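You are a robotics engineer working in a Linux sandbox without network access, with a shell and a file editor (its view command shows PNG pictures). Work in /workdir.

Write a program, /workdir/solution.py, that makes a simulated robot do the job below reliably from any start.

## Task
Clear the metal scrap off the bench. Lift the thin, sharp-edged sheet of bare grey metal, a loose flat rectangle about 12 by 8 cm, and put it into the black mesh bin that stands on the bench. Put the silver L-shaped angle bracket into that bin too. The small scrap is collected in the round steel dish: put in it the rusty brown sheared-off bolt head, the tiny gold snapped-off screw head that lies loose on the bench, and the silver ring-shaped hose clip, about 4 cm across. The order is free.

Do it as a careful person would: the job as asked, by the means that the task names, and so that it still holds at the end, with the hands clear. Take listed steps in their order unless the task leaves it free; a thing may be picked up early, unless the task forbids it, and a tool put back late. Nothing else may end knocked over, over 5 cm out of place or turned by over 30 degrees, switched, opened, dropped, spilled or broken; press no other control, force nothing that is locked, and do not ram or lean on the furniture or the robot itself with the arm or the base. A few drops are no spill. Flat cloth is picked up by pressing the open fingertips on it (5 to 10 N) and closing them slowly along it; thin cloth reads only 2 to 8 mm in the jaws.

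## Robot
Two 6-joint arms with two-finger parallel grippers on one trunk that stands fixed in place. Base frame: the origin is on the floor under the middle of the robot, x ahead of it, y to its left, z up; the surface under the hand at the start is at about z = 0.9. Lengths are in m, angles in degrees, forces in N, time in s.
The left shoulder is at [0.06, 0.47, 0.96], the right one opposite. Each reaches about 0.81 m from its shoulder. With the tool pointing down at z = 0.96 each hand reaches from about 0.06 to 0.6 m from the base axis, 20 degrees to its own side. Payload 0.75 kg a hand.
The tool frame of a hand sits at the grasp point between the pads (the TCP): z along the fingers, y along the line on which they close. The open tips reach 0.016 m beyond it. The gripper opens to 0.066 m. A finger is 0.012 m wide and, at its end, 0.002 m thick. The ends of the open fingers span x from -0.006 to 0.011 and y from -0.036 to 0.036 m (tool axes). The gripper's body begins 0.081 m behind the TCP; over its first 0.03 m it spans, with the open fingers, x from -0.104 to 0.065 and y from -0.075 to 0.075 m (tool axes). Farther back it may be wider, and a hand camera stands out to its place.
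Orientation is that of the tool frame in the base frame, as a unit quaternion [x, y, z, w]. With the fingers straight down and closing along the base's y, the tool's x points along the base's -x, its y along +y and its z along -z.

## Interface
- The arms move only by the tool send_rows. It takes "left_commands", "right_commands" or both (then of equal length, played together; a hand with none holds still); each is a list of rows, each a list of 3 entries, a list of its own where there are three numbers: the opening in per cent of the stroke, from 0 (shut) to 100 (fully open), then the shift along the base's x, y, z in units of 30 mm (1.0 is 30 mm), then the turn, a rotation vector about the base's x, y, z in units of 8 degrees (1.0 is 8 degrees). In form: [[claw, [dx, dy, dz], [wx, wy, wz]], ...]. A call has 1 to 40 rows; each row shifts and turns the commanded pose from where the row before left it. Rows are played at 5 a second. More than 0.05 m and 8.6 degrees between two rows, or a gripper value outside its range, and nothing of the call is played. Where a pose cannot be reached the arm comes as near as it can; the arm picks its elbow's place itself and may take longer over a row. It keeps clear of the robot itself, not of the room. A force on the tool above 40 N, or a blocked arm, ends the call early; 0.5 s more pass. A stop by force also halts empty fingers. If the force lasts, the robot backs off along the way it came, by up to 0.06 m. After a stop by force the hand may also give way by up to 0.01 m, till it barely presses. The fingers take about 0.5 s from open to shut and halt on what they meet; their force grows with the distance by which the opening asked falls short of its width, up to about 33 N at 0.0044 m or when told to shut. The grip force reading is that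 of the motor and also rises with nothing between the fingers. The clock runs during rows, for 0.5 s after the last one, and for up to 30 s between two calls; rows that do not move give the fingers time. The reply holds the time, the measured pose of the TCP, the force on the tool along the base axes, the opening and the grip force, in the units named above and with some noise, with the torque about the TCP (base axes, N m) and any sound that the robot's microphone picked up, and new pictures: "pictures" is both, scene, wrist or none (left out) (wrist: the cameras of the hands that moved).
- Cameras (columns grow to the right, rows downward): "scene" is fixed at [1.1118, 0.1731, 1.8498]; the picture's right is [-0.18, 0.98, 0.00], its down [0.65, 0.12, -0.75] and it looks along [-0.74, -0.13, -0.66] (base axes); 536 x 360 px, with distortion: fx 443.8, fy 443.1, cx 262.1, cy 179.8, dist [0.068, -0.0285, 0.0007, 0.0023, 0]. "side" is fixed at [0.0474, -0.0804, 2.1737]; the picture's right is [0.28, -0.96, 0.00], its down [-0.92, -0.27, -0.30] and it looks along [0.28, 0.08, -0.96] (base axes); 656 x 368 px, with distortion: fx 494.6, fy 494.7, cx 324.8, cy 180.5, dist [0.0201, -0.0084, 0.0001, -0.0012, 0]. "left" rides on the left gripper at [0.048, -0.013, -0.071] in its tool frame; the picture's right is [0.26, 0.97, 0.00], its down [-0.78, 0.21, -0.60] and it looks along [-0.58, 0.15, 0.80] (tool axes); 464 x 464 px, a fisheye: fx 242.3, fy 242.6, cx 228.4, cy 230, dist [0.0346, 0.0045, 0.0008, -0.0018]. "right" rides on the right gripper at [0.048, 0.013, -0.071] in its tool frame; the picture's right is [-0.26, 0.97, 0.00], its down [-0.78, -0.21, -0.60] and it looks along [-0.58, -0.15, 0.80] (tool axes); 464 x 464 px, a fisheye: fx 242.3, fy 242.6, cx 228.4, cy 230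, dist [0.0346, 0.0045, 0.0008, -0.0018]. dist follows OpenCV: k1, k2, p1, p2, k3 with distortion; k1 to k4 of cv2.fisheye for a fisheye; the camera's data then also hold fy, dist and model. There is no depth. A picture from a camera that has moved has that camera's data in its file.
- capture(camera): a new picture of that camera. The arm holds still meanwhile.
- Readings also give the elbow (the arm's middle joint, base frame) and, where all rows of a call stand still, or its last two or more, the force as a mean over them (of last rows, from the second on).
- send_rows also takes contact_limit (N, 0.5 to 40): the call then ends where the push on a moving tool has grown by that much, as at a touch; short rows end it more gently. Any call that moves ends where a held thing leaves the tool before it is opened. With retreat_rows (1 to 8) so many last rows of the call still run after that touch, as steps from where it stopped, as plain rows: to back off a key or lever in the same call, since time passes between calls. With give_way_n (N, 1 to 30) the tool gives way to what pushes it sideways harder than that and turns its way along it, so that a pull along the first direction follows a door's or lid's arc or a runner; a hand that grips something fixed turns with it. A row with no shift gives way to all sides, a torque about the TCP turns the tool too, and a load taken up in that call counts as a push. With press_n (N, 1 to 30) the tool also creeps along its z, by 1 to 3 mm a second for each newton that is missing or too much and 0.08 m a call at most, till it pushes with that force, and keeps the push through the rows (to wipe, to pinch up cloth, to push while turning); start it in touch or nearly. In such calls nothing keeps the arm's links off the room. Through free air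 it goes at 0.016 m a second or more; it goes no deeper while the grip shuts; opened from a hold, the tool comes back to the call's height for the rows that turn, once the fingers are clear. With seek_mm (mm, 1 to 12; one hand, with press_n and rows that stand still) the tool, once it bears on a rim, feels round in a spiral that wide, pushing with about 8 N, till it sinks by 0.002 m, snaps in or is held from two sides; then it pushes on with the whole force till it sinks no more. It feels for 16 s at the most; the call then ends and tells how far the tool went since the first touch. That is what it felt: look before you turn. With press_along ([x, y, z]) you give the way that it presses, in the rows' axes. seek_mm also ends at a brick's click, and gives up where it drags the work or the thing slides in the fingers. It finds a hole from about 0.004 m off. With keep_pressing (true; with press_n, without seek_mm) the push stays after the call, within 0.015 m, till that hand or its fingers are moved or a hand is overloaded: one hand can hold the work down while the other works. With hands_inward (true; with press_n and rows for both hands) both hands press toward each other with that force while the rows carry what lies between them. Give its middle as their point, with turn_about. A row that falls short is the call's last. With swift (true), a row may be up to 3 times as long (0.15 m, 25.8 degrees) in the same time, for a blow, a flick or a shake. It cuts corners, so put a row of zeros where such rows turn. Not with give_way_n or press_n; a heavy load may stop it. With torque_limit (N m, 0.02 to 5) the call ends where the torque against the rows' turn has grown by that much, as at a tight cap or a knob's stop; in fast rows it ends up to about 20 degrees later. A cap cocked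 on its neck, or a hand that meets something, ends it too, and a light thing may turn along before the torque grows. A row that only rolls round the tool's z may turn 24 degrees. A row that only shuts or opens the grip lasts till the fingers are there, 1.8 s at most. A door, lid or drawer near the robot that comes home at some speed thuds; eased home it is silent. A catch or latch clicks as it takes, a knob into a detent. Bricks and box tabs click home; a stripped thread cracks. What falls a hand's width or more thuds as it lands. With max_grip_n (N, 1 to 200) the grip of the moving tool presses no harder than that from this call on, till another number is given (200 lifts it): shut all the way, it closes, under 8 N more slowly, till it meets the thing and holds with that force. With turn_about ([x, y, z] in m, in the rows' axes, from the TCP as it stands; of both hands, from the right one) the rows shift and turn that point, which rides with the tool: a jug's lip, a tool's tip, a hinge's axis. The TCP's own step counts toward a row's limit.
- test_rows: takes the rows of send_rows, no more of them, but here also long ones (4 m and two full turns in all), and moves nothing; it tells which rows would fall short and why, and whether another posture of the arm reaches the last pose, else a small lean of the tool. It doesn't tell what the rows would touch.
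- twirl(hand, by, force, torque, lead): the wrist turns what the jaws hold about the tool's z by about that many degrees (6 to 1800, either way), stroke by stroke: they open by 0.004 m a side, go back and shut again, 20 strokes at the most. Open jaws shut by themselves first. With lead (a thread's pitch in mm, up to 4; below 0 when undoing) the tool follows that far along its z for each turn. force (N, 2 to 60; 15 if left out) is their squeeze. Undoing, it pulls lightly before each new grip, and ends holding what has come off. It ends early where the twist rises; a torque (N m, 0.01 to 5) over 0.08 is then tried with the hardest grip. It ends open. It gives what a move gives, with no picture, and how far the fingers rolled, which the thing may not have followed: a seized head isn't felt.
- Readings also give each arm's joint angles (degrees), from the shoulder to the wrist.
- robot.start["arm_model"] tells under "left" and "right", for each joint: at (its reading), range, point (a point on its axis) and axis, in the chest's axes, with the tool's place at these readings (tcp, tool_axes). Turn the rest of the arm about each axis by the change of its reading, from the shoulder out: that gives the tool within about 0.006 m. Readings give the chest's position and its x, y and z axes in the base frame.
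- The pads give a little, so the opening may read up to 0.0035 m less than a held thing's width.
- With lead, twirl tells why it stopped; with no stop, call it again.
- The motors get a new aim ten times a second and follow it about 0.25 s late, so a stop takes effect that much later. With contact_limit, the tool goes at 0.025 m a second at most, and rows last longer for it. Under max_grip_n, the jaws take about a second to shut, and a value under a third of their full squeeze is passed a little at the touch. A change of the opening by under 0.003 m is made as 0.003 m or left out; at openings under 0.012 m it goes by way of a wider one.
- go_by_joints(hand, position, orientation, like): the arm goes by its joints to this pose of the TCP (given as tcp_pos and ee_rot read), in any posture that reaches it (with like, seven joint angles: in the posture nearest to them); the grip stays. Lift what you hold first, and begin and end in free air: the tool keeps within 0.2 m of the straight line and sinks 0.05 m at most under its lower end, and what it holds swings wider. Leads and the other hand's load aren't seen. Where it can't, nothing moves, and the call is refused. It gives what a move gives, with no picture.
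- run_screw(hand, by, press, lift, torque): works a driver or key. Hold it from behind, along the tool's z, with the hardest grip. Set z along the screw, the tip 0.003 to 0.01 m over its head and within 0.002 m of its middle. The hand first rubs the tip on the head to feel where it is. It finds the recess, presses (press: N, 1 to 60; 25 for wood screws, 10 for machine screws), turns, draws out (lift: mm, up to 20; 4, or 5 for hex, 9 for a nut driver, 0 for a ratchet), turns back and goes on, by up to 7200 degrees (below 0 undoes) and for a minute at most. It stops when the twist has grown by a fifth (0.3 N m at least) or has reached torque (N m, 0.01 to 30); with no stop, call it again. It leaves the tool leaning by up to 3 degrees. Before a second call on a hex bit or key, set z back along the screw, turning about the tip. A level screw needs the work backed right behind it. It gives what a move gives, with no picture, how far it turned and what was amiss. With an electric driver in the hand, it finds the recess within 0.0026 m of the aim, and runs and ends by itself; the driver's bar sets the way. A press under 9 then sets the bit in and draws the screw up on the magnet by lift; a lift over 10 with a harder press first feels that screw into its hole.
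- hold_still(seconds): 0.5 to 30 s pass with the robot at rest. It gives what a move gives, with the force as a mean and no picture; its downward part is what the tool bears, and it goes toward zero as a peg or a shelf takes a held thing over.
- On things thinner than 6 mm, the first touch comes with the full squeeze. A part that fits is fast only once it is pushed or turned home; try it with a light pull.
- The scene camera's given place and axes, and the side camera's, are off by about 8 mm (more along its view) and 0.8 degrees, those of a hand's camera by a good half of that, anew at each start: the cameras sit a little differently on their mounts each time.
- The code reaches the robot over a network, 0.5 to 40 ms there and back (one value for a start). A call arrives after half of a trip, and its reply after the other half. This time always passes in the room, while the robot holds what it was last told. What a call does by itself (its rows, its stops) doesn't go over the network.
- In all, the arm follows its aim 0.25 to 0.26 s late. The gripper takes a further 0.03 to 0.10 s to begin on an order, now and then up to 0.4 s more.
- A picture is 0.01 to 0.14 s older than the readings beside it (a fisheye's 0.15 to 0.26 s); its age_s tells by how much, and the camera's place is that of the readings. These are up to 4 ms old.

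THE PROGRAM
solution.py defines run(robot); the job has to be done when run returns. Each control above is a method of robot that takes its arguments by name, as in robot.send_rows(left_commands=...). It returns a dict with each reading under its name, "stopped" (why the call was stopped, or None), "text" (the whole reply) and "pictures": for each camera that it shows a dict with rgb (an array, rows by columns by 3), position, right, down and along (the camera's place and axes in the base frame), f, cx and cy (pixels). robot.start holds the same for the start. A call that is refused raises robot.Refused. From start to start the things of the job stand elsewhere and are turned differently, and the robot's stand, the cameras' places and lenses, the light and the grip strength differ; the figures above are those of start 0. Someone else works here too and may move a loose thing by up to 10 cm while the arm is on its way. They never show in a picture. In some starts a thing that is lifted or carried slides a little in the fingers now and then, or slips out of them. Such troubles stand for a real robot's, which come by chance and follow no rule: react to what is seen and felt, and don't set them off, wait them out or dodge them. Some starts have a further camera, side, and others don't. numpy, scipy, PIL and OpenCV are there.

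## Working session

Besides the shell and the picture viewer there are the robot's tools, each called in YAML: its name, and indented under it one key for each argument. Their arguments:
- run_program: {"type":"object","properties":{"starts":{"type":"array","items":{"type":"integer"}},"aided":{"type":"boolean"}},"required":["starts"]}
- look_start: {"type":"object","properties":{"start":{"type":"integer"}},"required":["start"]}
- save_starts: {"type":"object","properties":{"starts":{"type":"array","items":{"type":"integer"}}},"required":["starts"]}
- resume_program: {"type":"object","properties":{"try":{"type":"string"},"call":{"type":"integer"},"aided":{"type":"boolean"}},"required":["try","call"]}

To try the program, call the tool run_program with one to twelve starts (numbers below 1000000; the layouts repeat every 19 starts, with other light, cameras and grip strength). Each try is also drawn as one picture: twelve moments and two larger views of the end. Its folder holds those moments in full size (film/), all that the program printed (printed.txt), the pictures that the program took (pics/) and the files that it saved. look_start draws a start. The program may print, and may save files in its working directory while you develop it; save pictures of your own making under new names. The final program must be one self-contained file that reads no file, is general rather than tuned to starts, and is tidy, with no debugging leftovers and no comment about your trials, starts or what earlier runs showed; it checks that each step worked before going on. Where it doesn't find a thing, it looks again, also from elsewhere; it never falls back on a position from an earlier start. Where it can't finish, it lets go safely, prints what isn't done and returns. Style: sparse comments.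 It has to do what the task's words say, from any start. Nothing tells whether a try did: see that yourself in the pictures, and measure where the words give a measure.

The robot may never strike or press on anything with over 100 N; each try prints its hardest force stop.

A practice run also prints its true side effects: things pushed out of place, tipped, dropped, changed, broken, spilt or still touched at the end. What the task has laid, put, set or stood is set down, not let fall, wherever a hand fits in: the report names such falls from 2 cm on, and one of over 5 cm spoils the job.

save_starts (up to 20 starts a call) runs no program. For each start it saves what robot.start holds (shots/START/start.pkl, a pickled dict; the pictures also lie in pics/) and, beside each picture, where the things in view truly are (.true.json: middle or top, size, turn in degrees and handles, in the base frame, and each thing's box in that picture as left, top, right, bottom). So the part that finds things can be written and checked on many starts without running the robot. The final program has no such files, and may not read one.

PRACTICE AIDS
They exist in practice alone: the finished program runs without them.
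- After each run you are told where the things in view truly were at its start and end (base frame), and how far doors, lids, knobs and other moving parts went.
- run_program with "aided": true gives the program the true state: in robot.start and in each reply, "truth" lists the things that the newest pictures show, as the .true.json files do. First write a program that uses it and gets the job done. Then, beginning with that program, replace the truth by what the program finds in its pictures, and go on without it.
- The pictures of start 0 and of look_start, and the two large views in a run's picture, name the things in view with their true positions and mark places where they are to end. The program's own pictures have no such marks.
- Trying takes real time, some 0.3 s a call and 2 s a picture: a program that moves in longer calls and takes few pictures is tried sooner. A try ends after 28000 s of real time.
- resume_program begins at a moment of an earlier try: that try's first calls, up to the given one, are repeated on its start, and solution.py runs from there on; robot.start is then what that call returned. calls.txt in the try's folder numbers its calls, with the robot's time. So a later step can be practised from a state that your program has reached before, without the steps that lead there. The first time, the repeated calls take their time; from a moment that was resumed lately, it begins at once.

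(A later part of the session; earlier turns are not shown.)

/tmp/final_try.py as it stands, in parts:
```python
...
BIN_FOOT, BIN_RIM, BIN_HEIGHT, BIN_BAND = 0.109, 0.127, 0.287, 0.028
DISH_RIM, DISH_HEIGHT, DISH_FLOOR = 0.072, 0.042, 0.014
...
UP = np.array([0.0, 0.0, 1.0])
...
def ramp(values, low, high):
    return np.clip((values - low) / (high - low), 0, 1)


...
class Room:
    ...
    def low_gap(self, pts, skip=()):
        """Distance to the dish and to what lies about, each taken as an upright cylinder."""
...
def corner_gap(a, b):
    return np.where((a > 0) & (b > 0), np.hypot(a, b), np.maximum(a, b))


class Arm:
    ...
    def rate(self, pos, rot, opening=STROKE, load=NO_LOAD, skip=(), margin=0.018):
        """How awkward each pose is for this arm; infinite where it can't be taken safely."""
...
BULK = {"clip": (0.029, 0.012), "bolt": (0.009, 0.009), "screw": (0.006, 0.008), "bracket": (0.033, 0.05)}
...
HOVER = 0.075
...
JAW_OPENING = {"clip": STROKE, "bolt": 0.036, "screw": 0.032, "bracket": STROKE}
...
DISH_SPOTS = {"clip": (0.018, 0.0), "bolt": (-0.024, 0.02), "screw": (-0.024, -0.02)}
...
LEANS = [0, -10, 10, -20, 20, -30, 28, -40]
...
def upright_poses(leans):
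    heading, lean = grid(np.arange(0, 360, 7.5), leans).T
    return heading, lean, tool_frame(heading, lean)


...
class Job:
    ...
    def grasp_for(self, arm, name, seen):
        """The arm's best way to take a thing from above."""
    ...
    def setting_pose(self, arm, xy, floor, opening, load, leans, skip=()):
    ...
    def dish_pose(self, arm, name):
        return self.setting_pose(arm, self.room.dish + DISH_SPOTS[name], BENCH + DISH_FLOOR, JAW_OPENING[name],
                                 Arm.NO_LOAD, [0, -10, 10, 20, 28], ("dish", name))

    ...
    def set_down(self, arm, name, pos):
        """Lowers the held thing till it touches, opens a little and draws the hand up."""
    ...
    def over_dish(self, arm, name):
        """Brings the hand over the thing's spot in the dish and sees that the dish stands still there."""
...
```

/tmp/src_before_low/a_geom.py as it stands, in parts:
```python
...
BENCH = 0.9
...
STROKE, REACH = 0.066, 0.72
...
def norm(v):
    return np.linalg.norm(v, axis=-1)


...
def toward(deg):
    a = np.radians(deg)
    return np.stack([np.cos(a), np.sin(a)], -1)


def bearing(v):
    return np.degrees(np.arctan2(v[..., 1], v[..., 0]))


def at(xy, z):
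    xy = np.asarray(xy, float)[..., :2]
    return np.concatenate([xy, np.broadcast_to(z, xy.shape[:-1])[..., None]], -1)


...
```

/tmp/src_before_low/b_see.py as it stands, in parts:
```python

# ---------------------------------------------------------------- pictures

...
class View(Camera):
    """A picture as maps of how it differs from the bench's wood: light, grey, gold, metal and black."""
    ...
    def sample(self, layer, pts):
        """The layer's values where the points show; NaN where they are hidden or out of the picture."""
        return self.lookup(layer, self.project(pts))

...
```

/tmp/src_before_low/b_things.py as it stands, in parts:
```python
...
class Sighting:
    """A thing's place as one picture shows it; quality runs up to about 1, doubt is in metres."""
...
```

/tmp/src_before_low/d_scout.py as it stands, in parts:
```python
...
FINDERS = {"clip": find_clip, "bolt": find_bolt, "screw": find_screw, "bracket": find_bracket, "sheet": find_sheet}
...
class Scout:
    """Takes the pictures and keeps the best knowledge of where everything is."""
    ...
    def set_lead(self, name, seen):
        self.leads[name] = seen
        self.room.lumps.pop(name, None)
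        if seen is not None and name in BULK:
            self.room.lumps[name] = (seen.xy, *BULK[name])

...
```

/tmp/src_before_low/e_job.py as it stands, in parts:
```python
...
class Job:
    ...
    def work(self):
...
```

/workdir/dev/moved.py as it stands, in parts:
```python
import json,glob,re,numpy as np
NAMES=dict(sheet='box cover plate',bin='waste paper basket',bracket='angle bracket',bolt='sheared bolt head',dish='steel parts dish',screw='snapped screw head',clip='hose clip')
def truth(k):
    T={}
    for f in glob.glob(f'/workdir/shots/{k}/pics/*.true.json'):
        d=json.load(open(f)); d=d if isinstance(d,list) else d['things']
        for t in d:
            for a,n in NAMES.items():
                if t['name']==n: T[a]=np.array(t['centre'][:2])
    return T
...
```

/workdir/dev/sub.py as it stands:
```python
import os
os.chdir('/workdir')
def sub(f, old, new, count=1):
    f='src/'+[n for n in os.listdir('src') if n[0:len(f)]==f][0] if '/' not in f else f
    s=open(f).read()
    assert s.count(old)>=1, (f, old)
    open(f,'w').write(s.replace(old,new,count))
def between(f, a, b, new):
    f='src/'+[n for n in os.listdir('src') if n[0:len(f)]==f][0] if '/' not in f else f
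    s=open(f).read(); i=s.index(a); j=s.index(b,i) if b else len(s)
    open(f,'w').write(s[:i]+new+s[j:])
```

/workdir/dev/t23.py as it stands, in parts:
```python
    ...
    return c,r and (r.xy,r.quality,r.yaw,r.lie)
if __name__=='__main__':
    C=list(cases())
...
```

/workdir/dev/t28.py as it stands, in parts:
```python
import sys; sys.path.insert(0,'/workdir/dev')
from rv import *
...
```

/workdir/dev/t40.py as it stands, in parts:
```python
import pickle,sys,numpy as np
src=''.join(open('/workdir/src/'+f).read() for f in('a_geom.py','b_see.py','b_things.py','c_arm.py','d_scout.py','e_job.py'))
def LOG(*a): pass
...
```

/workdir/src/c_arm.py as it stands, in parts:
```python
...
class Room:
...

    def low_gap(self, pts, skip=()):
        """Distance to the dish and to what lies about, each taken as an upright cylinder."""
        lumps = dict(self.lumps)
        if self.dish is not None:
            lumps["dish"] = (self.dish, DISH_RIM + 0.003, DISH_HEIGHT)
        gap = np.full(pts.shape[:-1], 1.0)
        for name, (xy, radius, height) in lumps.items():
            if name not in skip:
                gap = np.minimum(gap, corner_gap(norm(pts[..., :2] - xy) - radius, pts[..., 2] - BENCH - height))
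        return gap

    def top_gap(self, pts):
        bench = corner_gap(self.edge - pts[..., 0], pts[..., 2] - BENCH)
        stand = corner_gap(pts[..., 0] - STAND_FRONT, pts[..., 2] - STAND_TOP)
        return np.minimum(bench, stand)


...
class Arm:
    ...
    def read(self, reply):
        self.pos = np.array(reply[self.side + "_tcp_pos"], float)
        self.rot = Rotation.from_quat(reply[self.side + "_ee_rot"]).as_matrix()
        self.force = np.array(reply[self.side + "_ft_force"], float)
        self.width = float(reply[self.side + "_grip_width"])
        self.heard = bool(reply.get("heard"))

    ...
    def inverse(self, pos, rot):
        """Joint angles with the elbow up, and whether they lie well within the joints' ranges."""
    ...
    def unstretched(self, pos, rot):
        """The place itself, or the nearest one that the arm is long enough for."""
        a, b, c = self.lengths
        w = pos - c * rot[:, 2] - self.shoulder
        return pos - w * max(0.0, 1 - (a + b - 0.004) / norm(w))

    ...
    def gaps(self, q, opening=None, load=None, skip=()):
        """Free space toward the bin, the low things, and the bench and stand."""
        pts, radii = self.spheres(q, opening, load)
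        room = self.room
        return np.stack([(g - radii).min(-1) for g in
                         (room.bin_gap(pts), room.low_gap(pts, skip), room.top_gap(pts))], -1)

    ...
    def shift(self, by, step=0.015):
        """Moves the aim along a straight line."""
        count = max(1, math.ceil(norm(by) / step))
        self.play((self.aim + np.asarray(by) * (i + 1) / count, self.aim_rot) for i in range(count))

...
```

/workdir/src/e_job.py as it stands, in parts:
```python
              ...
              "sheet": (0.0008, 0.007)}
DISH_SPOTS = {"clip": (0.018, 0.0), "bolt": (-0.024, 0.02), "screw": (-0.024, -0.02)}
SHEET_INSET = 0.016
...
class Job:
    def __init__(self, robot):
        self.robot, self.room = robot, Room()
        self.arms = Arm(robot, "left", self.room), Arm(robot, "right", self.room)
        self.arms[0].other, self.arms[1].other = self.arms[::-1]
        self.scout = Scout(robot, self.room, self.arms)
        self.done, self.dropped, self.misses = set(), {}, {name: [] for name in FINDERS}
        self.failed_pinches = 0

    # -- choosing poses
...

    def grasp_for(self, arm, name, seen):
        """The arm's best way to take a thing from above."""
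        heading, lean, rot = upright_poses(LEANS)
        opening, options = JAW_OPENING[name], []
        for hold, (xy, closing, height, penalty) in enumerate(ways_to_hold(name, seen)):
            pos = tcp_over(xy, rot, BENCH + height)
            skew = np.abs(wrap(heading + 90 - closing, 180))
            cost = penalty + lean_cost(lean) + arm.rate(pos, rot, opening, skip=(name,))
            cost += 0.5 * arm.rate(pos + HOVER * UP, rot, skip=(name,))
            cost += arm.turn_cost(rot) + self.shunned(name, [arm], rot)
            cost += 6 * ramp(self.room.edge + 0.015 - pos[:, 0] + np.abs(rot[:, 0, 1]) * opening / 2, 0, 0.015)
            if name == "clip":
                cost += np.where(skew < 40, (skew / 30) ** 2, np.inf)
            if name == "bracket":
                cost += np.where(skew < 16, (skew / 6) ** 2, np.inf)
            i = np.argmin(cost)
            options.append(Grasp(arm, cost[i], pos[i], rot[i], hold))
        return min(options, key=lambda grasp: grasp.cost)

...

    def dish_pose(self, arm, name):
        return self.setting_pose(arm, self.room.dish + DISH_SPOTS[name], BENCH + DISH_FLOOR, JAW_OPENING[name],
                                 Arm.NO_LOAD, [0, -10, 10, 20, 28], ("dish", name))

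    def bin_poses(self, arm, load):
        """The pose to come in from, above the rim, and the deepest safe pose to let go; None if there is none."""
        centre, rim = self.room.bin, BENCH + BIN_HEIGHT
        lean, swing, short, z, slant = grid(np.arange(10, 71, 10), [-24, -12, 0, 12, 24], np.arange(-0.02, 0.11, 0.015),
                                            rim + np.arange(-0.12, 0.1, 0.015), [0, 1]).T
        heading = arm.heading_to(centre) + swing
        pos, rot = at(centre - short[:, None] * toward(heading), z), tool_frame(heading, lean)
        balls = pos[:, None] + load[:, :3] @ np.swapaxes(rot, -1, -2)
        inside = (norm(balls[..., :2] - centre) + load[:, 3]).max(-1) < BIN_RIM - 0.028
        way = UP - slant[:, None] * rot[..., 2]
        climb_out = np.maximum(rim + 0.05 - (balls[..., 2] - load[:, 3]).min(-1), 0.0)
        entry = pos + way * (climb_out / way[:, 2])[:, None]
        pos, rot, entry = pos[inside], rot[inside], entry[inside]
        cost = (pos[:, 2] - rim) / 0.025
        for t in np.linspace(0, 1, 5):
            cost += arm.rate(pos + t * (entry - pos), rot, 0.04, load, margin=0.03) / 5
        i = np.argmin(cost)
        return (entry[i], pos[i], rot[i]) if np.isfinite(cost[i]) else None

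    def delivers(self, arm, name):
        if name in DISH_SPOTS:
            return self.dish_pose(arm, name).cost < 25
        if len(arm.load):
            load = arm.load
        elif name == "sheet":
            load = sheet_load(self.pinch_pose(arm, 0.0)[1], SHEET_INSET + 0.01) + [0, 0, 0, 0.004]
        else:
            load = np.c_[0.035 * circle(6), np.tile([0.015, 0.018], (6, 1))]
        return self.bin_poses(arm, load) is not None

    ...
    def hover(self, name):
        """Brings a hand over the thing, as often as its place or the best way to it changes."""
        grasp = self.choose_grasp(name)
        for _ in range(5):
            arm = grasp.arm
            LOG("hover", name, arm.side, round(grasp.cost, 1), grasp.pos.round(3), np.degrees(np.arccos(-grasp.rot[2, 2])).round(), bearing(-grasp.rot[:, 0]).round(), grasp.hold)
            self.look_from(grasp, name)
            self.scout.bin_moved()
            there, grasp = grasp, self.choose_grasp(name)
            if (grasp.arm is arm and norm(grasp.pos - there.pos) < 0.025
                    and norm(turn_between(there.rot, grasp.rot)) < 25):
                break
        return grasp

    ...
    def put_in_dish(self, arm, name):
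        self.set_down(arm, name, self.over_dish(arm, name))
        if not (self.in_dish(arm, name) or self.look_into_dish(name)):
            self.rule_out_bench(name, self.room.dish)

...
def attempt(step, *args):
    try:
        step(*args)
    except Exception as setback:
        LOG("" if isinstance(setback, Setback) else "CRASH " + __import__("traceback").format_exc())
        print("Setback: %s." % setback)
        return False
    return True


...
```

```bash
cd /workdir && cat > dev/mc.py <<'EOF'
"""Kinematic stand-in: runs the job's planning on true places, with one thing moved."""
import pickle,json,glob,sys,time,os,numpy as np
os.environ['OMP_NUM_THREADS']='1'
SRC=os.environ.get('SRC','/workdir/src/')
src=''.join(open(SRC+f).read() for f in('a_geom.py','b_see.py','b_things.py','c_arm.py','d_scout.py','e_job.py'))
LOGS=[]
def LOG(*a): LOGS.append(' '.join(map(str,a)))
exec(src)
np.set_printoptions(suppress=True,linewidth=200,precision=3)
NAMES=dict(sheet='box cover plate',bin='waste paper basket',bracket='angle bracket',bolt='sheared bolt head',dish='steel parts dish',screw='snapped screw head',clip='hose clip')
RAD=dict(sheet=0.06,bin=0.112,bracket=0.03,bolt=0.009,dish=0.072,screw=0.006,clip=0.027)
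class R: pass
class V:
    hand=None; grey=None
    def __init__(s): s.pos=np.zeros(3)
def load(k):
    T={}
    for f in glob.glob(f'/workdir/shots/{k}/pics/*.true.json'):
        d=json.load(open(f)); d=d if isinstance(d,list) else d['things']
        for t in d:
            for a,n in NAMES.items():
                if t['name']==n: T[a]=t
    return T
W=None
class World: pass
def sight(n):
    s=Sighting(V,W.xy[n],1.0,W.yaw[n],W.lie if n=='bracket' else None); s.doubt=0.005; return s
def play(self,poses,**o):
    for pos,rot in list(poses):
        pos=self.unstretched(pos,rot); self.pos=self.aim=np.array(pos); self.rot=self.aim_rot=rot
        W.rows+=1
        q=self.inverse(self.pos,rot)[0]
        g=self.gaps(q)[0]
        if g<W.gap[0]: W.gap=(g,W.doing)
        over=max((self.LIMITS[:,0]-q).max(),(q-self.LIMITS[:,1]).max())
        if over>W.over[0]: W.over=(over,W.doing)
    if self.claw>0 and not len(self.load) and W.held and W.held[0] is self:
        _,n,local=W.held; W.xy[n]=(self.pos+self.rot@local)[:2]; W.yaw[n]+=bearing(self.rot[:,1])-W.by; W.held=None
    if self.claw>0 or not W.held: self.width=self.claw/100*STROKE
Arm.play=play
def feel(self,way,expected,early=0.012,late=0.014):
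    self.shift(expected-self.pos); return True
Arm.feel=feel
def shut(self,gently):
    self.claw=0.0; n=W.doing
    W.held=(self,n,(at(W.xy[n],BENCH+0.005)-self.pos)@self.rot); W.by=bearing(self.rot[:,1])
    self.width=dict(clip=0.04,bolt=0.012,screw=0.009,bracket=0.0016,sheet=0.0016)[n]
Arm.shut=shut
def begin(self):
    self.room.bin=W.xy['bin'].copy(); self.room.dish=W.xy['dish'].copy(); self.room.edge=W.edge
Scout.begin=begin
def search(self,names,looks=14):
    for n in names:
        if self.leads[n] is None and not inside(n): self.set_lead(n,sight(n))
def inside(n):
    c='dish' if n in('clip','bolt','screw') else 'bin'
    return norm(W.xy[n]-W.xy[c])<RAD[c]-0.01
Scout.search=search
Scout.hand_view=lambda s,a,p=None:V()
Scout.bin_moved=lambda s:False
Scout.scan=lambda s,a,v,names:search(s,names)
Scout.spot=lambda s,v,n,near,span,floor=BENCH:sight(n)
def steady(self,arm,n):
    s=sight(n); self.set_lead(n,s); return s,V()
Scout.steady=steady
def shows(self,arm,pos,rot,pts):
    view=FIRST[arm.side]; from_pos,from_rot,_=view.hand
    return np.isfinite(view.sample(view.clear,from_pos+(pts-pos[...,None,:])@rot@from_rot.T))
Scout.shows=shows
def find_dish(v,near,span): return sight('dish')
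def find_edge(*a): return W.edge,0,1
def around(*a): return np.ones(3)
_drag=Job.drag_sheet
def drag(self,start,end):
    _drag(self,start,end); W.xy['sheet']=np.array(end)
Job.drag_sheet=drag
_clear=Job.clear
def clear(self,n):
    W.doing=n; _clear(self,n)
Job.clear=clear
_print=print
def print(*a): W.said.append(' '.join(map(str,a)).replace('Setback: ',''))
START=pickle.load(open('/workdir/shots/0/start.pkl','rb'))
r=R(); r.start=START; j=Job(r)
FIRST={a.side:View(START['pictures'][a.side],j.room,None,(a.pos,a.rot,a.width)) for a in j.arms}
TT={k:load(k) for k in range(19)}
def case(k,moved,seed,shift=None):
    global W
    W=World(); T=TT[k]; rng=np.random.default_rng(seed); LOGS.clear()
    W.xy={n:np.array(T[n]['centre'][:2]) for n in T}; W.edge=T['sheet']['centre'][0]-0.13
    W.yaw={n:T[n].get('yaw',T[n].get('turn',0))+{'clip':-90}.get(n,0) for n in T}; W.lie='flat'
    W.held=None; W.gap=(1,None); W.over=(-99,None); W.said=[]; W.rows=0; W.doing=None
    d=np.zeros(2)
    if shift is not None: d=np.array(shift); W.xy[moved]=W.xy[moved]+d
    elif moved:
        for _ in range(200):
            d=rng.uniform(0.04,0.1)*toward(rng.uniform(0,360)); p=W.xy[moved]+d
            if p[0]>W.edge+min(RAD[moved],0.04 if moved=='sheet' else 1)+0.003 and all(norm(p-W.xy[n])>RAD[n]+RAD[moved]+0.008 for n in T if n!=moved): break
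        W.xy[moved]=p
        if moved in('clip','bracket','sheet'): W.yaw[moved]+=rng.uniform(-30,30)
    W.xy['bin']=W.xy['bin']+rng.normal(0,0.004,2)
    at0=W.xy[moved].copy() if moved else None
    t0=time.time(); job=Job(r)
    with np.errstate(invalid='ignore'): job.work()
    missing=[n for n in FINDERS if n not in job.done or not inside(n)]
    W.job=job
    relays=[l.split()[2] for l in LOGS if l.startswith('hand over')]
    crash=[l for l in LOGS if l.startswith('CRASH')]
    return f"{'FAIL' if missing else 'ok  '} L{k} {moved} s{seed} d{d} at{at0} miss{missing} relays{relays} gap{W.gap[0]:.3f}/{W.gap[1]} over{W.over[0]:.0f}/{W.over[1]} t{time.time()-t0:.0f} {sorted(set(W.said))} {crash[:1] or ''}"
if __name__=='__main__':
    things=sys.argv[1].split(','); seeds=range(*map(int,sys.argv[2].split(':')))
    ks=list(map(int,sys.argv[3].split(','))) if sys.argv[3:] else range(19)
    for seed in seeds:
        for k in ks:
            for m in things:
                _print(case(k,None if m=='none' else m,seed*100+k),flush=True)
EOF
time python dev/mc.py none 0:1
```

```text
ok   L0 None s0 d[0. 0.] atNone miss[] relays[] gap0.031/bracket over-13/sheet t3 [] 
ok   L1 None s1 d[0. 0.] atNone miss[] relays[] gap0.034/sheet over-13/sheet t2 [] 
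ok   L2 None s2 d[0. 0.] atNone miss[] relays[] gap0.038/sheet over-13/sheet t2 [] 
ok   L3 None s3 d[0. 0.] atNone miss[] relays['bracket'] gap0.033/sheet over-2/screw t4 [] 
ok   L4 None s4 d[0. 0.] atNone miss[] relays[] gap0.017/sheet over-13/sheet t3 [] 
ok   L5 None s5 d[0. 0.] atNone miss[] relays[] gap0.026/sheet over-13/sheet t3 [] 
ok   L6 None s6 d[0. 0.] atNone miss[] relays[] gap0.034/sheet over-13/sheet t3 [] 
ok   L7 None s7 d[0. 0.] atNone miss[] relays['bracket'] gap0.041/clip over-10/sheet t3 [] 
ok   L8 None s8 d[0. 0.] atNone miss[] relays[] gap0.028/sheet over-13/sheet t3 [] 
ok   L9 None s9 d[0. 0.] atNone miss[] relays['screw'] gap0.033/sheet over-2/sheet t4 [] 
ok   L10 None s10 d[0. 0.] atNone miss[] relays[] gap0.033/sheet over-4/sheet t2 [] 
ok   L11 None s11 d[0. 0.] atNone miss[] relays['bracket'] gap0.033/sheet over-4/bracket t4 [] 
ok   L12 None s12 d[0. 0.] atNone miss[] relays[] gap0.033/sheet over-6/sheet t4 [] 
ok   L13 None s13 d[0. 0.] atNone miss[] relays[] gap0.034/sheet over-8/sheet t4 [] 
ok   L14 None s14 d[0. 0.] atNone miss[] relays[] gap0.033/sheet over-13/sheet t4 [] 
ok   L15 None s15 d[0. 0.] atNone miss[] relays[] gap0.033/sheet over-13/sheet t4 [] 
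ok   L16 None s16 d[0. 0.] atNone miss[] relays[] gap0.033/sheet over-8/sheet t5 [] 
ok   L17 None s17 d[0. 0.] atNone miss[] relays['bracket'] gap0.040/bracket over-2/screw t4 [] 
ok   L18 None s18 d[0. 0.] atNone miss[] relays['bracket'] gap0.038/sheet over-4/bracket t4 [] 
real	1m6.145s
user	0m56.284s
sys	0m1.604s
```

```bash
cd /workdir && export OMP_NUM_THREADS=1 OPENBLAS_NUM_THREADS=1; rm -rf /tmp/s0; cp -r src /tmp/s0; (SRC=/tmp/s0/ timeout 560 python dev/mc.py dish,bin 1:4 > /tmp/mc_a.txt 2>&1 &); SRC=/tmp/s0/ timeout 560 python dev/mc.py clip,bolt,screw,bracket,sheet 1:3 > /tmp/mc_b.txt 2>&1; sleep 2; for f in /tmp/mc_a.txt /tmp/mc_b.txt; do wc -l $f; grep -v "\[\] $" $f | cut -c1-330; done
```

```text
91 /tmp/mc_a.txt
FAIL L0 bin s100 d[-0.074 -0.051] at[ 0.446 -0.185] miss['sheet'] relays[] gap0.031/bracket over-8/sheet t11 ['there is no way to take the sheet.'] 
FAIL L2 bin s102 d[-0.043 -0.026] at[ 0.491 -0.13 ] miss['sheet'] relays[] gap0.037/bracket over-5/sheet t12 ['there is no way to take the sheet.'] 
FAIL L3 bin s103 d[0.009 0.058] at[0.52 0.18] miss['screw'] relays['screw', 'screw', 'screw', 'screw', 'screw', 'screw', 'screw', 'screw', 'bracket'] gap0.023/clip over-2/clip t14 ['there is no place to pass the bracket on.'] 
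FAIL L0 bin s200 d[-0.041 -0.068] at[ 0.474 -0.202] miss['sheet'] relays[] gap0.031/bracket over-8/sheet t10 ['there is no way to take the sheet.'] 
FAIL L1 bin s201 d[-0.097 -0.023] at[ 0.448 -0.141] miss['sheet'] relays[] gap0.019/bracket over-13/sheet t13 ['there is no way to take the sheet.'] 
FAIL L2 bin s202 d[-0.057  0.021] at[ 0.469 -0.081] miss['sheet'] relays[] gap0.031/bracket over-5/sheet t24 ['there is no way to take the sheet.'] 
FAIL L3 bin s203 d[0.005 0.045] at[0.51  0.181] miss['screw'] relays['screw', 'screw', 'screw', 'screw', 'screw', 'screw', 'screw', 'screw', 'bracket'] gap0.022/bracket over-4/bracket t14 ['there is no place to pass the bracket on.'] 
FAIL L6 bin s206 d[-0.07   0.059] at[ 0.465 -0.039] miss['sheet'] relays[] gap0.028/screw over-13/sheet t19 ['there is no way to take the sheet.'] 
FAIL L8 bin s208 d[-0.05  -0.015] at[ 0.468 -0.129] miss['sheet'] relays[] gap0.022/screw over-13/sheet t16 ['there is no way to take the sheet.'] 
FAIL L9 bin s209 d[-0.049 -0.029] at[ 0.477 -0.189] miss['sheet'] relays['screw'] gap0.031/bracket over-5/sheet t15 ['there is no way to take the sheet.'] 
FAIL L12 bin s212 d[-0.021  0.071] at[ 0.514 -0.127] miss['clip'] relays[] gap0.029/sheet over-13/clip t6 ['no hand gets at the clip.'] 
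FAIL L17 dish s217 d[ 0.05  -0.034] at[0.591 0.299] miss['screw', 'bracket'] relays['screw', 'screw', 'screw', 'screw', 'screw', 'screw', 'screw', 'screw'] gap0.025/clip over-4/screw t10 ['there is no place to pass the bracket on.'] 
FAIL L0 bin s300 d[-0.075 -0.029] at[ 0.442 -0.166] miss['sheet'] relays[] gap0.031/bracket over-8/sheet t12 ['there is no way to take the sheet.'] 
FAIL L2 bin s302 d[-0.023 -0.082] at[ 0.497 -0.183] miss['sheet'] relays[] gap0.031/bracket over-13/sheet t10 ['there is no way to take the sheet.'] 
FAIL L5 bin s305 d[-0.064 -0.02 ] at[ 0.507 -0.186] miss['sheet'] relays[] gap0.031/bracket over-13/sheet t8 ['there is no way to take the sheet.'] 
114 /tmp/mc_b.txt
ok   L3 sheet s103 d[0.009 0.058] at[ 0.389 -0.062] miss[] relays['bracket'] gap0.030/screw over-2/screw t16 ['there is no place to pass the bracket on.'] 
ok   L7 sheet s107 d[-0.078  0.011] at[ 0.302 -0.109] miss[] relays['bracket'] gap0.043/bracket over-10/sheet t9 ['there is no place to pass the bracket on.'] 
FAIL L12 clip s112 d[ 0.026 -0.039] at[ 0.469 -0.019] miss['clip'] relays[] gap0.033/sheet over-13/clip t4 ['no hand gets at the clip.'] 
```

```bash
cd /workdir && cat > dev/mc2.py <<'EOF'
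"""Feasibility of single steps over all moves of up to 10 cm."""
import sys; sys.path.insert(0,'/workdir/dev')
import mc
from mc import *
print=mc._print
def setup(k):
    T=TT[k]; job=Job(r); room=job.room
    xy={n:np.array(T[n]['centre'][:2]) for n in T}
    yaw={n:T[n].get('yaw',T[n].get('turn',0))+{'clip':-90}.get(n,0) for n in T}
    room.bin=xy['bin']; room.dish=xy['dish']; room.edge=xy['sheet'][0]-0.13
    return job,xy,yaw
what=sys.argv[1].split(',')
for m in what:
  tot=[]
  for k in range(19):
    job,xy,yaw=setup(k); row=[]; rng=np.random.default_rng(k)
    for rad in (0.055,0.09):
      for ang in range(0,360,30):
        p=xy[m]+rad*toward(ang)
        if not(p[0]>job.room.edge+RAD[m]+0.003 and all(norm(p-xy[n])>RAD[n]+RAD[m]+0.005 for n in xy if n!=m)): continue
        if m=='dish':
            job.room.dish=p
            c=max(min(job.dish_pose(a,n).cost for a in job.arms) for n in ('clip','bolt','screw'))
        else:
            order=list(FINDERS)
            for n in order[order.index(m):]:
                job.scout.set_lead(n,Sighting(V,p if n==m else xy[n],1,yaw[n]+(n==m)*rng.uniform(-20,20),'flat' if n=='bracket' else None))
            c=min(job.grasp_for(a,m,job.scout.leads[m]).cost for a in job.arms)
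        row.append(c); tot.append(c)
    row=np.array(row)
    if (row>12).any(): print(m,k,len(row),np.sort(row)[::-1][:10].round(0))
  tot=np.array(tot); print(m,'ALL',len(tot),'inf',np.isinf(tot).sum(),'>25',(tot>25).sum(),'>12',(tot>12).sum(),flush=True)
EOF
export OMP_NUM_THREADS=1 OPENBLAS_NUM_THREADS=1; time python dev/mc2.py dish,clip,bolt,screw,bracket
```

```text
dish 0 20 [inf inf inf inf  9.  8.  4.  4.  3.  2.]
dish 3 20 [inf inf inf 11.  6.  5.  4.  2.  2.  1.]
dish 4 24 [inf  4.  3.  2.  2.  2.  2.  2.  2.  2.]
dish 10 21 [inf inf inf inf  9.  5.  4.  2.  2.  2.]
dish 14 22 [inf inf  7.  7.  7.  6.  4.  3.  3.  2.]
dish 16 20 [inf inf inf  3.  3.  3.  3.  3.  2.  2.]
dish 17 13 [inf inf inf  6.  6.  6.  5.  2.  2.  1.]
dish 18 16 [inf  9.  7.  7.  6.  3.  1.  1.  0.  0.]
dish ALL 391 inf 21 >25 21 >12 21
clip 7 18 [16. 14. 14. 11. 10.  9.  5.  5.  5.  4.]
clip 8 12 [inf 12. 10.  9.  8.  5.  5.  3.  2.  2.]
clip 12 22 [inf inf inf inf inf inf 16. 12.  9.  8.]
clip 16 21 [14.  9.  9.  7.  7.  6.  6.  5.  3.  3.]
clip ALL 264 inf 7 >25 7 >12 14
bolt 0 17 [14.  6.  5.  4.  4.  3.  3.  2.  0.  0.]
bolt 15 21 [14.  9.  8.  6.  6.  6.  5.  5.  4.  4.]
bolt ALL 342 inf 0 >25 0 >12 2
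screw 2 20 [inf 15. 10.  8.  8.  7.  6.  5.  4.  4.]
screw 3 15 [inf inf 10.  9.  8.  7.  7.  6.  5.  4.]
screw 8 18 [inf inf 15. 13. 11. 10.  8.  7.  7.  5.]
screw 10 21 [inf inf inf inf 12. 11. 11.  7.  7.  6.]
screw 13 19 [inf inf inf 11. 10.  9.  8.  6.  6.  5.]
screw 14 22 [inf 14. 12.  9.  8.  8.  7.  6.  5.  5.]
screw 15 22 [13. 12.  7.  7.  7.  6.  5.  4.  3.  2.]
screw 17 18 [inf inf 16. 13. 12.  9.  8.  8.  5.  5.]
screw ALL 311 inf 15 >25 15 >12 23
bracket 1 12 [inf inf 16. 16. 10. 10.  7.  5.  4.  1.]
bracket 6 14 [inf 10. 10.  7.  4.  2.  2.  2.  2.  2.]
bracket 13 11 [16. 12. 12. 11.  6.  5.  3.  2.  1.  1.]
bracket ALL 365 inf 3 >25 3 >12 6
real	0m34.710s
user	0m24.336s
sys	0m0.118s
```

```bash
cd /workdir && cat > dev/mc3.py <<'EOF'
import sys; sys.path.insert(0,'/workdir/dev')
import mc
from mc import *
print=mc._print
def setup(k):
    T=TT[k]; job=Job(r); room=job.room
    xy={n:np.array(T[n]['centre'][:2]) for n in T}
    yaw={n:T[n].get('yaw',T[n].get('turn',0))+{'clip':-90}.get(n,0) for n in T}
    room.bin=xy['bin']; room.dish=xy['dish']; room.edge=xy['sheet'][0]-0.13
    return job,xy,yaw
base=list(mc.LEANS)
for m in sys.argv[1].split(','):
  for k in range(19):
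    job,xy,yaw=setup(k); rng=np.random.default_rng(k)
    for rad in (0.055,0.09):
      for ang in range(0,360,30):
        p=xy[m]+rad*toward(ang)
        if not(p[0]>job.room.edge+RAD[m]+0.003 and all(norm(p-xy[n])>RAD[n]+RAD[m]+0.005 for n in xy if n!=m)): continue
        order=list(FINDERS)
        for n in order[order.index(m):]:
            job.scout.set_lead(n,Sighting(V,p if n==m else xy[n],1,yaw[n]+(n==m)*rng.uniform(-20,20),'flat' if n=='bracket' else None))
        def best():
            g=min((job.grasp_for(a,m,job.scout.leads[m]) for a in job.arms),key=lambda g:g.cost)
            return g
        mc.LEANS[:]=base
        if np.isinf(best().cost):
            out=[m,k,p,'from bin foot %.3f dish %.3f'%(norm(p-xy['bin'])-BIN_FOOT,norm(p-xy['dish'])-DISH_RIM)]
            for extra in([36],[44],[52],[60],[-46]):
                mc.LEANS[:]=base+extra; g=best(); out.append(f'{extra[0]}:{g.cost:.0f}')
            mc.LEANS[:]=base
            if m=='clip':
                c=[]
                for y in range(0,180,30):
                    job.scout.leads[m].yaw=y; c.append(best().cost)
                out.append('anyyaw %.0f'%min(c))
            print(*out)
EOF
export OMP_NUM_THREADS=1 OPENBLAS_NUM_THREADS=1; time python dev/mc3.py clip,screw,bracket
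```

```text
clip 8 [ 0.374 -0.047] from bin foot 0.051 dish 0.282 36:inf 44:inf 52:inf 60:inf -46:inf anyyaw 10
clip 12 [ 0.443 -0.035] from bin foot 0.078 dish 0.157 36:inf 44:17 52:22 60:28 -46:18 anyyaw 8
clip 12 [ 0.471 -0.028] from bin foot 0.073 dish 0.150 36:inf 44:16 52:21 60:27 -46:inf anyyaw 9
clip 12 [0.533 0.02 ] from bin foot 0.111 dish 0.119 36:inf 44:inf 52:inf 60:inf -46:inf anyyaw 7
clip 12 [ 0.443 -0.07 ] from bin foot 0.047 dish 0.192 36:inf 44:inf 52:inf 60:inf -46:inf anyyaw 13
clip 12 [ 0.488 -0.058] from bin foot 0.039 dish 0.182 36:inf 44:inf 52:inf 60:inf -46:inf anyyaw 16
clip 12 [ 0.521 -0.025] from bin foot 0.066 dish 0.157 36:inf 44:inf 52:inf 60:inf -46:inf anyyaw inf
screw 2 [ 0.4   -0.057] from bin foot 0.028 dish 0.230 36:inf 44:inf 52:inf 60:inf -46:inf
screw 3 [0.38  0.095] from bin foot 0.023 dish 0.235 36:inf 44:inf 52:inf 60:inf -46:inf
screw 3 [0.368 0.14 ] from bin foot 0.032 dish 0.200 36:inf 44:inf 52:inf 60:34 -46:17
screw 8 [ 0.401 -0.052] from bin foot 0.025 dish 0.283 36:inf 44:inf 52:inf 60:inf -46:inf
screw 8 [ 0.401 -0.142] from bin foot 0.015 dish 0.372 36:inf 44:inf 52:inf 60:inf -46:inf
screw 10 [0.409 0.178] from bin foot 0.023 dish 0.108 36:inf 44:inf 52:inf 60:inf -46:inf
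screw 10 [0.382 0.13 ] from bin foot 0.026 dish 0.163 36:inf 44:inf 52:inf 60:inf -46:inf
screw 10 [0.402 0.15 ] from bin foot 0.014 dish 0.136 36:inf 44:inf 52:inf 60:inf -46:inf
screw 10 [0.432 0.223] from bin foot 0.042 dish 0.058 36:inf 44:inf 52:inf 60:inf -46:inf
screw 13 [ 0.463 -0.09 ] from bin foot 0.023 dish 0.259 36:inf 44:inf 52:inf 60:inf -46:inf
screw 13 [ 0.443 -0.166] from bin foot 0.029 dish 0.336 36:inf 44:inf 52:inf 60:inf -46:inf
screw 13 [ 0.46  -0.196] from bin foot 0.019 dish 0.363 36:inf 44:inf 52:inf 60:inf -46:inf
screw 14 [ 0.44 -0.04] from bin foot 0.026 dish 0.130 36:inf 44:inf 52:inf 60:inf -46:inf
screw 17 [0.43  0.129] from bin foot 0.030 dish 0.160 36:inf 44:inf 52:inf 60:inf -46:inf
screw 17 [0.453 0.174] from bin foot 0.026 dish 0.110 36:inf 44:inf 52:inf 60:inf -46:inf
bracket 1 [ 0.494 -0.269] from bin foot 0.056 dish 0.461 36:inf 44:inf 52:inf 60:inf -46:inf
bracket 1 [ 0.544 -0.272] from bin foot 0.048 dish 0.469 36:inf 44:inf 52:inf 60:inf -46:inf
bracket 6 [ 0.451 -0.249] from bin foot 0.060 dish 0.422 36:inf 44:inf 52:inf 60:inf -46:inf
real	0m23.692s
user	0m15.978s
sys	0m0.128s
```

```bash
cd /workdir && python - <<'EOF'
import sys; sys.path.insert(0,'/workdir/dev')
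from sub import *
between('c','    def low_gap(self, pts, skip=()):','    def top_gap','''    def low_gap(self, pts, skip=()):
        """Distance to the dish and to what lies about, as upright cylinders; of a skipped dish the wall is left."""
        gap = np.full(pts.shape[:-1], 1.0)
        if self.dish is not None:
            outside = norm(pts[..., :2] - self.dish) - DISH_RIM
            gap = corner_gap(np.abs(outside) if "dish" in skip else outside - 0.003, pts[..., 2] - BENCH - DISH_HEIGHT)
        for name, (xy, radius, height) in self.lumps.items():
            if name not in skip:
                gap = np.minimum(gap, corner_gap(norm(pts[..., :2] - xy) - radius, pts[..., 2] - BENCH - height))
        return gap

''')
sub('e','''DISH_SPOTS = {"clip": (0.018, 0.0), "bolt": (-0.024, 0.02), "screw": (-0.024, -0.02)}''',
'''DISH_SPOTS = {"clip": (0.018, 0.0), "bolt": (0.031, 140.0), "screw": (0.031, -140.0)}''')
sub('e','''        self.failed_pinches = 0
''','''        self.failed_pinches, self.spots_taken = 0, {}
''')
between('e','    def dish_pose(self, arm, name):','    def bin_poses','''    def dish_pose(self, arm, name):
        """The best way to set a thing on the dish's floor, beside what lies there already."""
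        (radius, usual), options = DISH_SPOTS[name], []
        for swing in range(-135, 181, 45):
            spot = radius * toward(usual + swing)
            pose = self.setting_pose(arm, self.room.dish + spot, BENCH + DISH_FLOOR, JAW_OPENING[name], Arm.NO_LOAD,
                                     LEANS, ("dish", name))
            overlaps = [BULK[name][0] + BULK[other][0] - norm(spot - place) for other, place in self.spots_taken.items()]
            pose.cost += abs(swing) / 45 + 8 * ramp(max(overlaps, default=-1), -0.008, 0.002)
            options.append(pose)
        return min(options, key=lambda pose: pose.cost)

''')
sub('e','''            return self.dish_pose(arm, name).cost < 25
''','''            return np.isfinite(self.dish_pose(arm, name).cost)
''')
sub('e','''        self.set_down(arm, name, self.over_dish(arm, name))
''','''        pos = self.over_dish(arm, name)
        self.set_down(arm, name, pos)
        self.spots_taken[name] = pos[:2] - self.room.dish
''')
sub('e','''cost += np.where(skew < 40, (skew / 30) ** 2, np.inf)''','''cost += np.where(skew < 40, (skew / 30) ** 2, 15)''')
EOF
export OMP_NUM_THREADS=1 OPENBLAS_NUM_THREADS=1; time python dev/mc2.py dish,clip
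```

```text
dish ALL 391 inf 0 >25 0 >12 0
clip 7 18 [16. 14. 14. 11. 10.  9.  5.  5.  5.  4.]
clip 8 12 [25. 12. 10.  9.  8.  5.  5.  3.  2.  2.]
clip 12 22 [inf 31. 28. 24. 23. 22. 16. 12.  9.  8.]
clip 16 21 [14.  9.  9.  7.  7.  6.  6.  5.  3.  3.]
clip ALL 264 inf 1 >25 3 >12 14
real	2m8.345s
user	1m24.164s
sys	0m0.217s
```

```bash
cd /workdir && python - <<'EOF'
import sys; sys.path.insert(0,'/workdir/dev')
from sub import *
sub('e','''    def grasp_for(self, arm, name, seen):
        """The arm's best way to take a thing from above."""
        heading, lean, rot = upright_poses(LEANS)
''','''    def grasp_for(self, arm, name, seen, leans=LEANS, margin=0.018):
        """The arm's best way to take a thing from above."""
        heading, lean, rot = upright_poses(leans)
''')
sub('e','''arm.rate(pos, rot, opening, skip=(name,))
            cost += 0.5 * arm.rate(pos + HOVER * UP, rot, skip=(name,))''','''arm.rate(pos, rot, opening, skip=(name,), margin=margin)
            cost += 0.5 * arm.rate(pos + HOVER * UP, rot, skip=(name,), margin=margin)''')
s=open('/workdir/dev/mc3.py').read()
a=s.index("        def best():"); 
s=s[:a]+'''        def best(extra=[],margin=0.018):
            return min((job.grasp_for(a,m,job.scout.leads[m],base+extra,margin) for a in job.arms),key=lambda g:g.cost)
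        if np.isinf(best().cost):
            out=[m,k,p,'from bin foot %.3f |'%(norm(p-xy['bin'])-BIN_FOOT)]
            for extra in([],[36],[36,44]):
                for margin in (0.008,0,-0.01,-0.02):
                    g=best(extra,margin); out.append(f'{g.cost:.0f}/{np.degrees(np.arctan2(-g.rot[2,0],-g.rot[2,2])):.0f}' if np.isfinite(g.cost) else '-')
                out.append('|')
            print(*out)
'''
open('/workdir/dev/mc3.py','w').write(s)
EOF
export OMP_NUM_THREADS=1 OPENBLAS_NUM_THREADS=1; time python dev/mc3.py clip,screw,bracket
```

```text
clip 12 [ 0.521 -0.025] from bin foot 0.066 | 32/-40 24/-40 24/-40 24/-40 | 32/-40 24/-40 24/-40 24/-40 | 30/44 24/-40 24/-40 24/-40 |
screw 2 [ 0.4   -0.057] from bin foot 0.028 | 18/-40 18/-40 18/-40 18/-40 | 18/-40 18/-40 18/-40 18/-40 | 18/-40 18/-40 18/-40 18/-40 |
screw 3 [0.38  0.095] from bin foot 0.023 | - 20/-40 20/-40 20/-40 | - 20/-40 20/-40 20/-40 | - 20/-40 20/-40 20/-40 |
screw 3 [0.368 0.14 ] from bin foot 0.032 | 17/-40 17/-40 17/-40 17/-40 | 17/-40 17/-40 17/-40 17/-40 | 17/-40 17/-40 17/-40 17/-40 |
screw 8 [ 0.401 -0.052] from bin foot 0.025 | 19/-40 19/-40 19/-40 19/-40 | 19/-40 19/-40 19/-40 19/-40 | 19/-40 19/-40 19/-40 19/-40 |
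screw 8 [ 0.401 -0.142] from bin foot 0.015 | - - 24/-40 24/-40 | - - 24/-40 24/-40 | - - 24/-40 24/-40 |
screw 10 [0.409 0.178] from bin foot 0.023 | - 22/-40 22/-40 22/-40 | - 22/-40 22/-40 22/-40 | - 22/-40 22/-40 22/-40 |
screw 10 [0.382 0.13 ] from bin foot 0.026 | 19/-40 19/-40 19/-40 19/-40 | 19/-40 19/-40 19/-40 19/-40 | 19/-40 19/-40 19/-40 19/-40 |
screw 10 [0.402 0.15 ] from bin foot 0.014 | - - 25/-40 25/-40 | - - 25/-40 25/-40 | - - 25/-40 25/-40 |
screw 10 [0.432 0.223] from bin foot 0.042 | 19/-40 19/-40 19/-40 19/-40 | 19/-40 19/-40 19/-40 19/-40 | 19/-40 19/-40 19/-40 19/-40 |
screw 13 [ 0.463 -0.09 ] from bin foot 0.023 | - 20/-40 20/-40 20/-40 | - 20/-40 20/-40 20/-40 | - 20/-40 20/-40 20/-40 |
screw 13 [ 0.443 -0.166] from bin foot 0.029 | 18/-40 18/-40 18/-40 18/-40 | 18/-40 18/-40 18/-40 18/-40 | 18/-40 18/-40 18/-40 18/-40 |
screw 13 [ 0.46  -0.196] from bin foot 0.019 | - 23/-40 23/-40 23/-40 | - 23/-40 23/-40 23/-40 | - 23/-40 23/-40 23/-40 |
screw 14 [ 0.44 -0.04] from bin foot 0.026 | 19/-40 19/-40 19/-40 19/-40 | 19/-40 19/-40 19/-40 19/-40 | 19/-40 19/-40 19/-40 19/-40 |
screw 17 [0.43  0.129] from bin foot 0.030 | 18/-40 18/-40 18/-40 18/-40 | 18/-40 18/-40 18/-40 18/-40 | 18/-40 18/-40 18/-40 18/-40 |
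screw 17 [0.453 0.174] from bin foot 0.026 | 20/-40 20/-40 20/-40 20/-40 | 20/-40 20/-40 20/-40 20/-40 | 20/-40 20/-40 20/-40 20/-40 |
bracket 1 [ 0.494 -0.269] from bin foot 0.056 | 26/-40 24/-40 24/-40 24/-40 | 26/-40 24/-40 24/-40 24/-40 | 26/-40 24/-40 24/-40 24/-40 |
bracket 1 [ 0.544 -0.272] from bin foot 0.048 | - 22/-40 22/-40 22/-40 | - 22/-40 22/-40 22/-40 | - 22/-40 22/-40 22/-40 |
bracket 6 [ 0.451 -0.249] from bin foot 0.060 | 24/-40 24/-40 24/-40 24/-40 | 24/-40 24/-40 24/-40 24/-40 | 24/-40 24/-40 24/-40 24/-40 |
real	0m23.787s
user	0m17.532s
sys	0m0.213s
```

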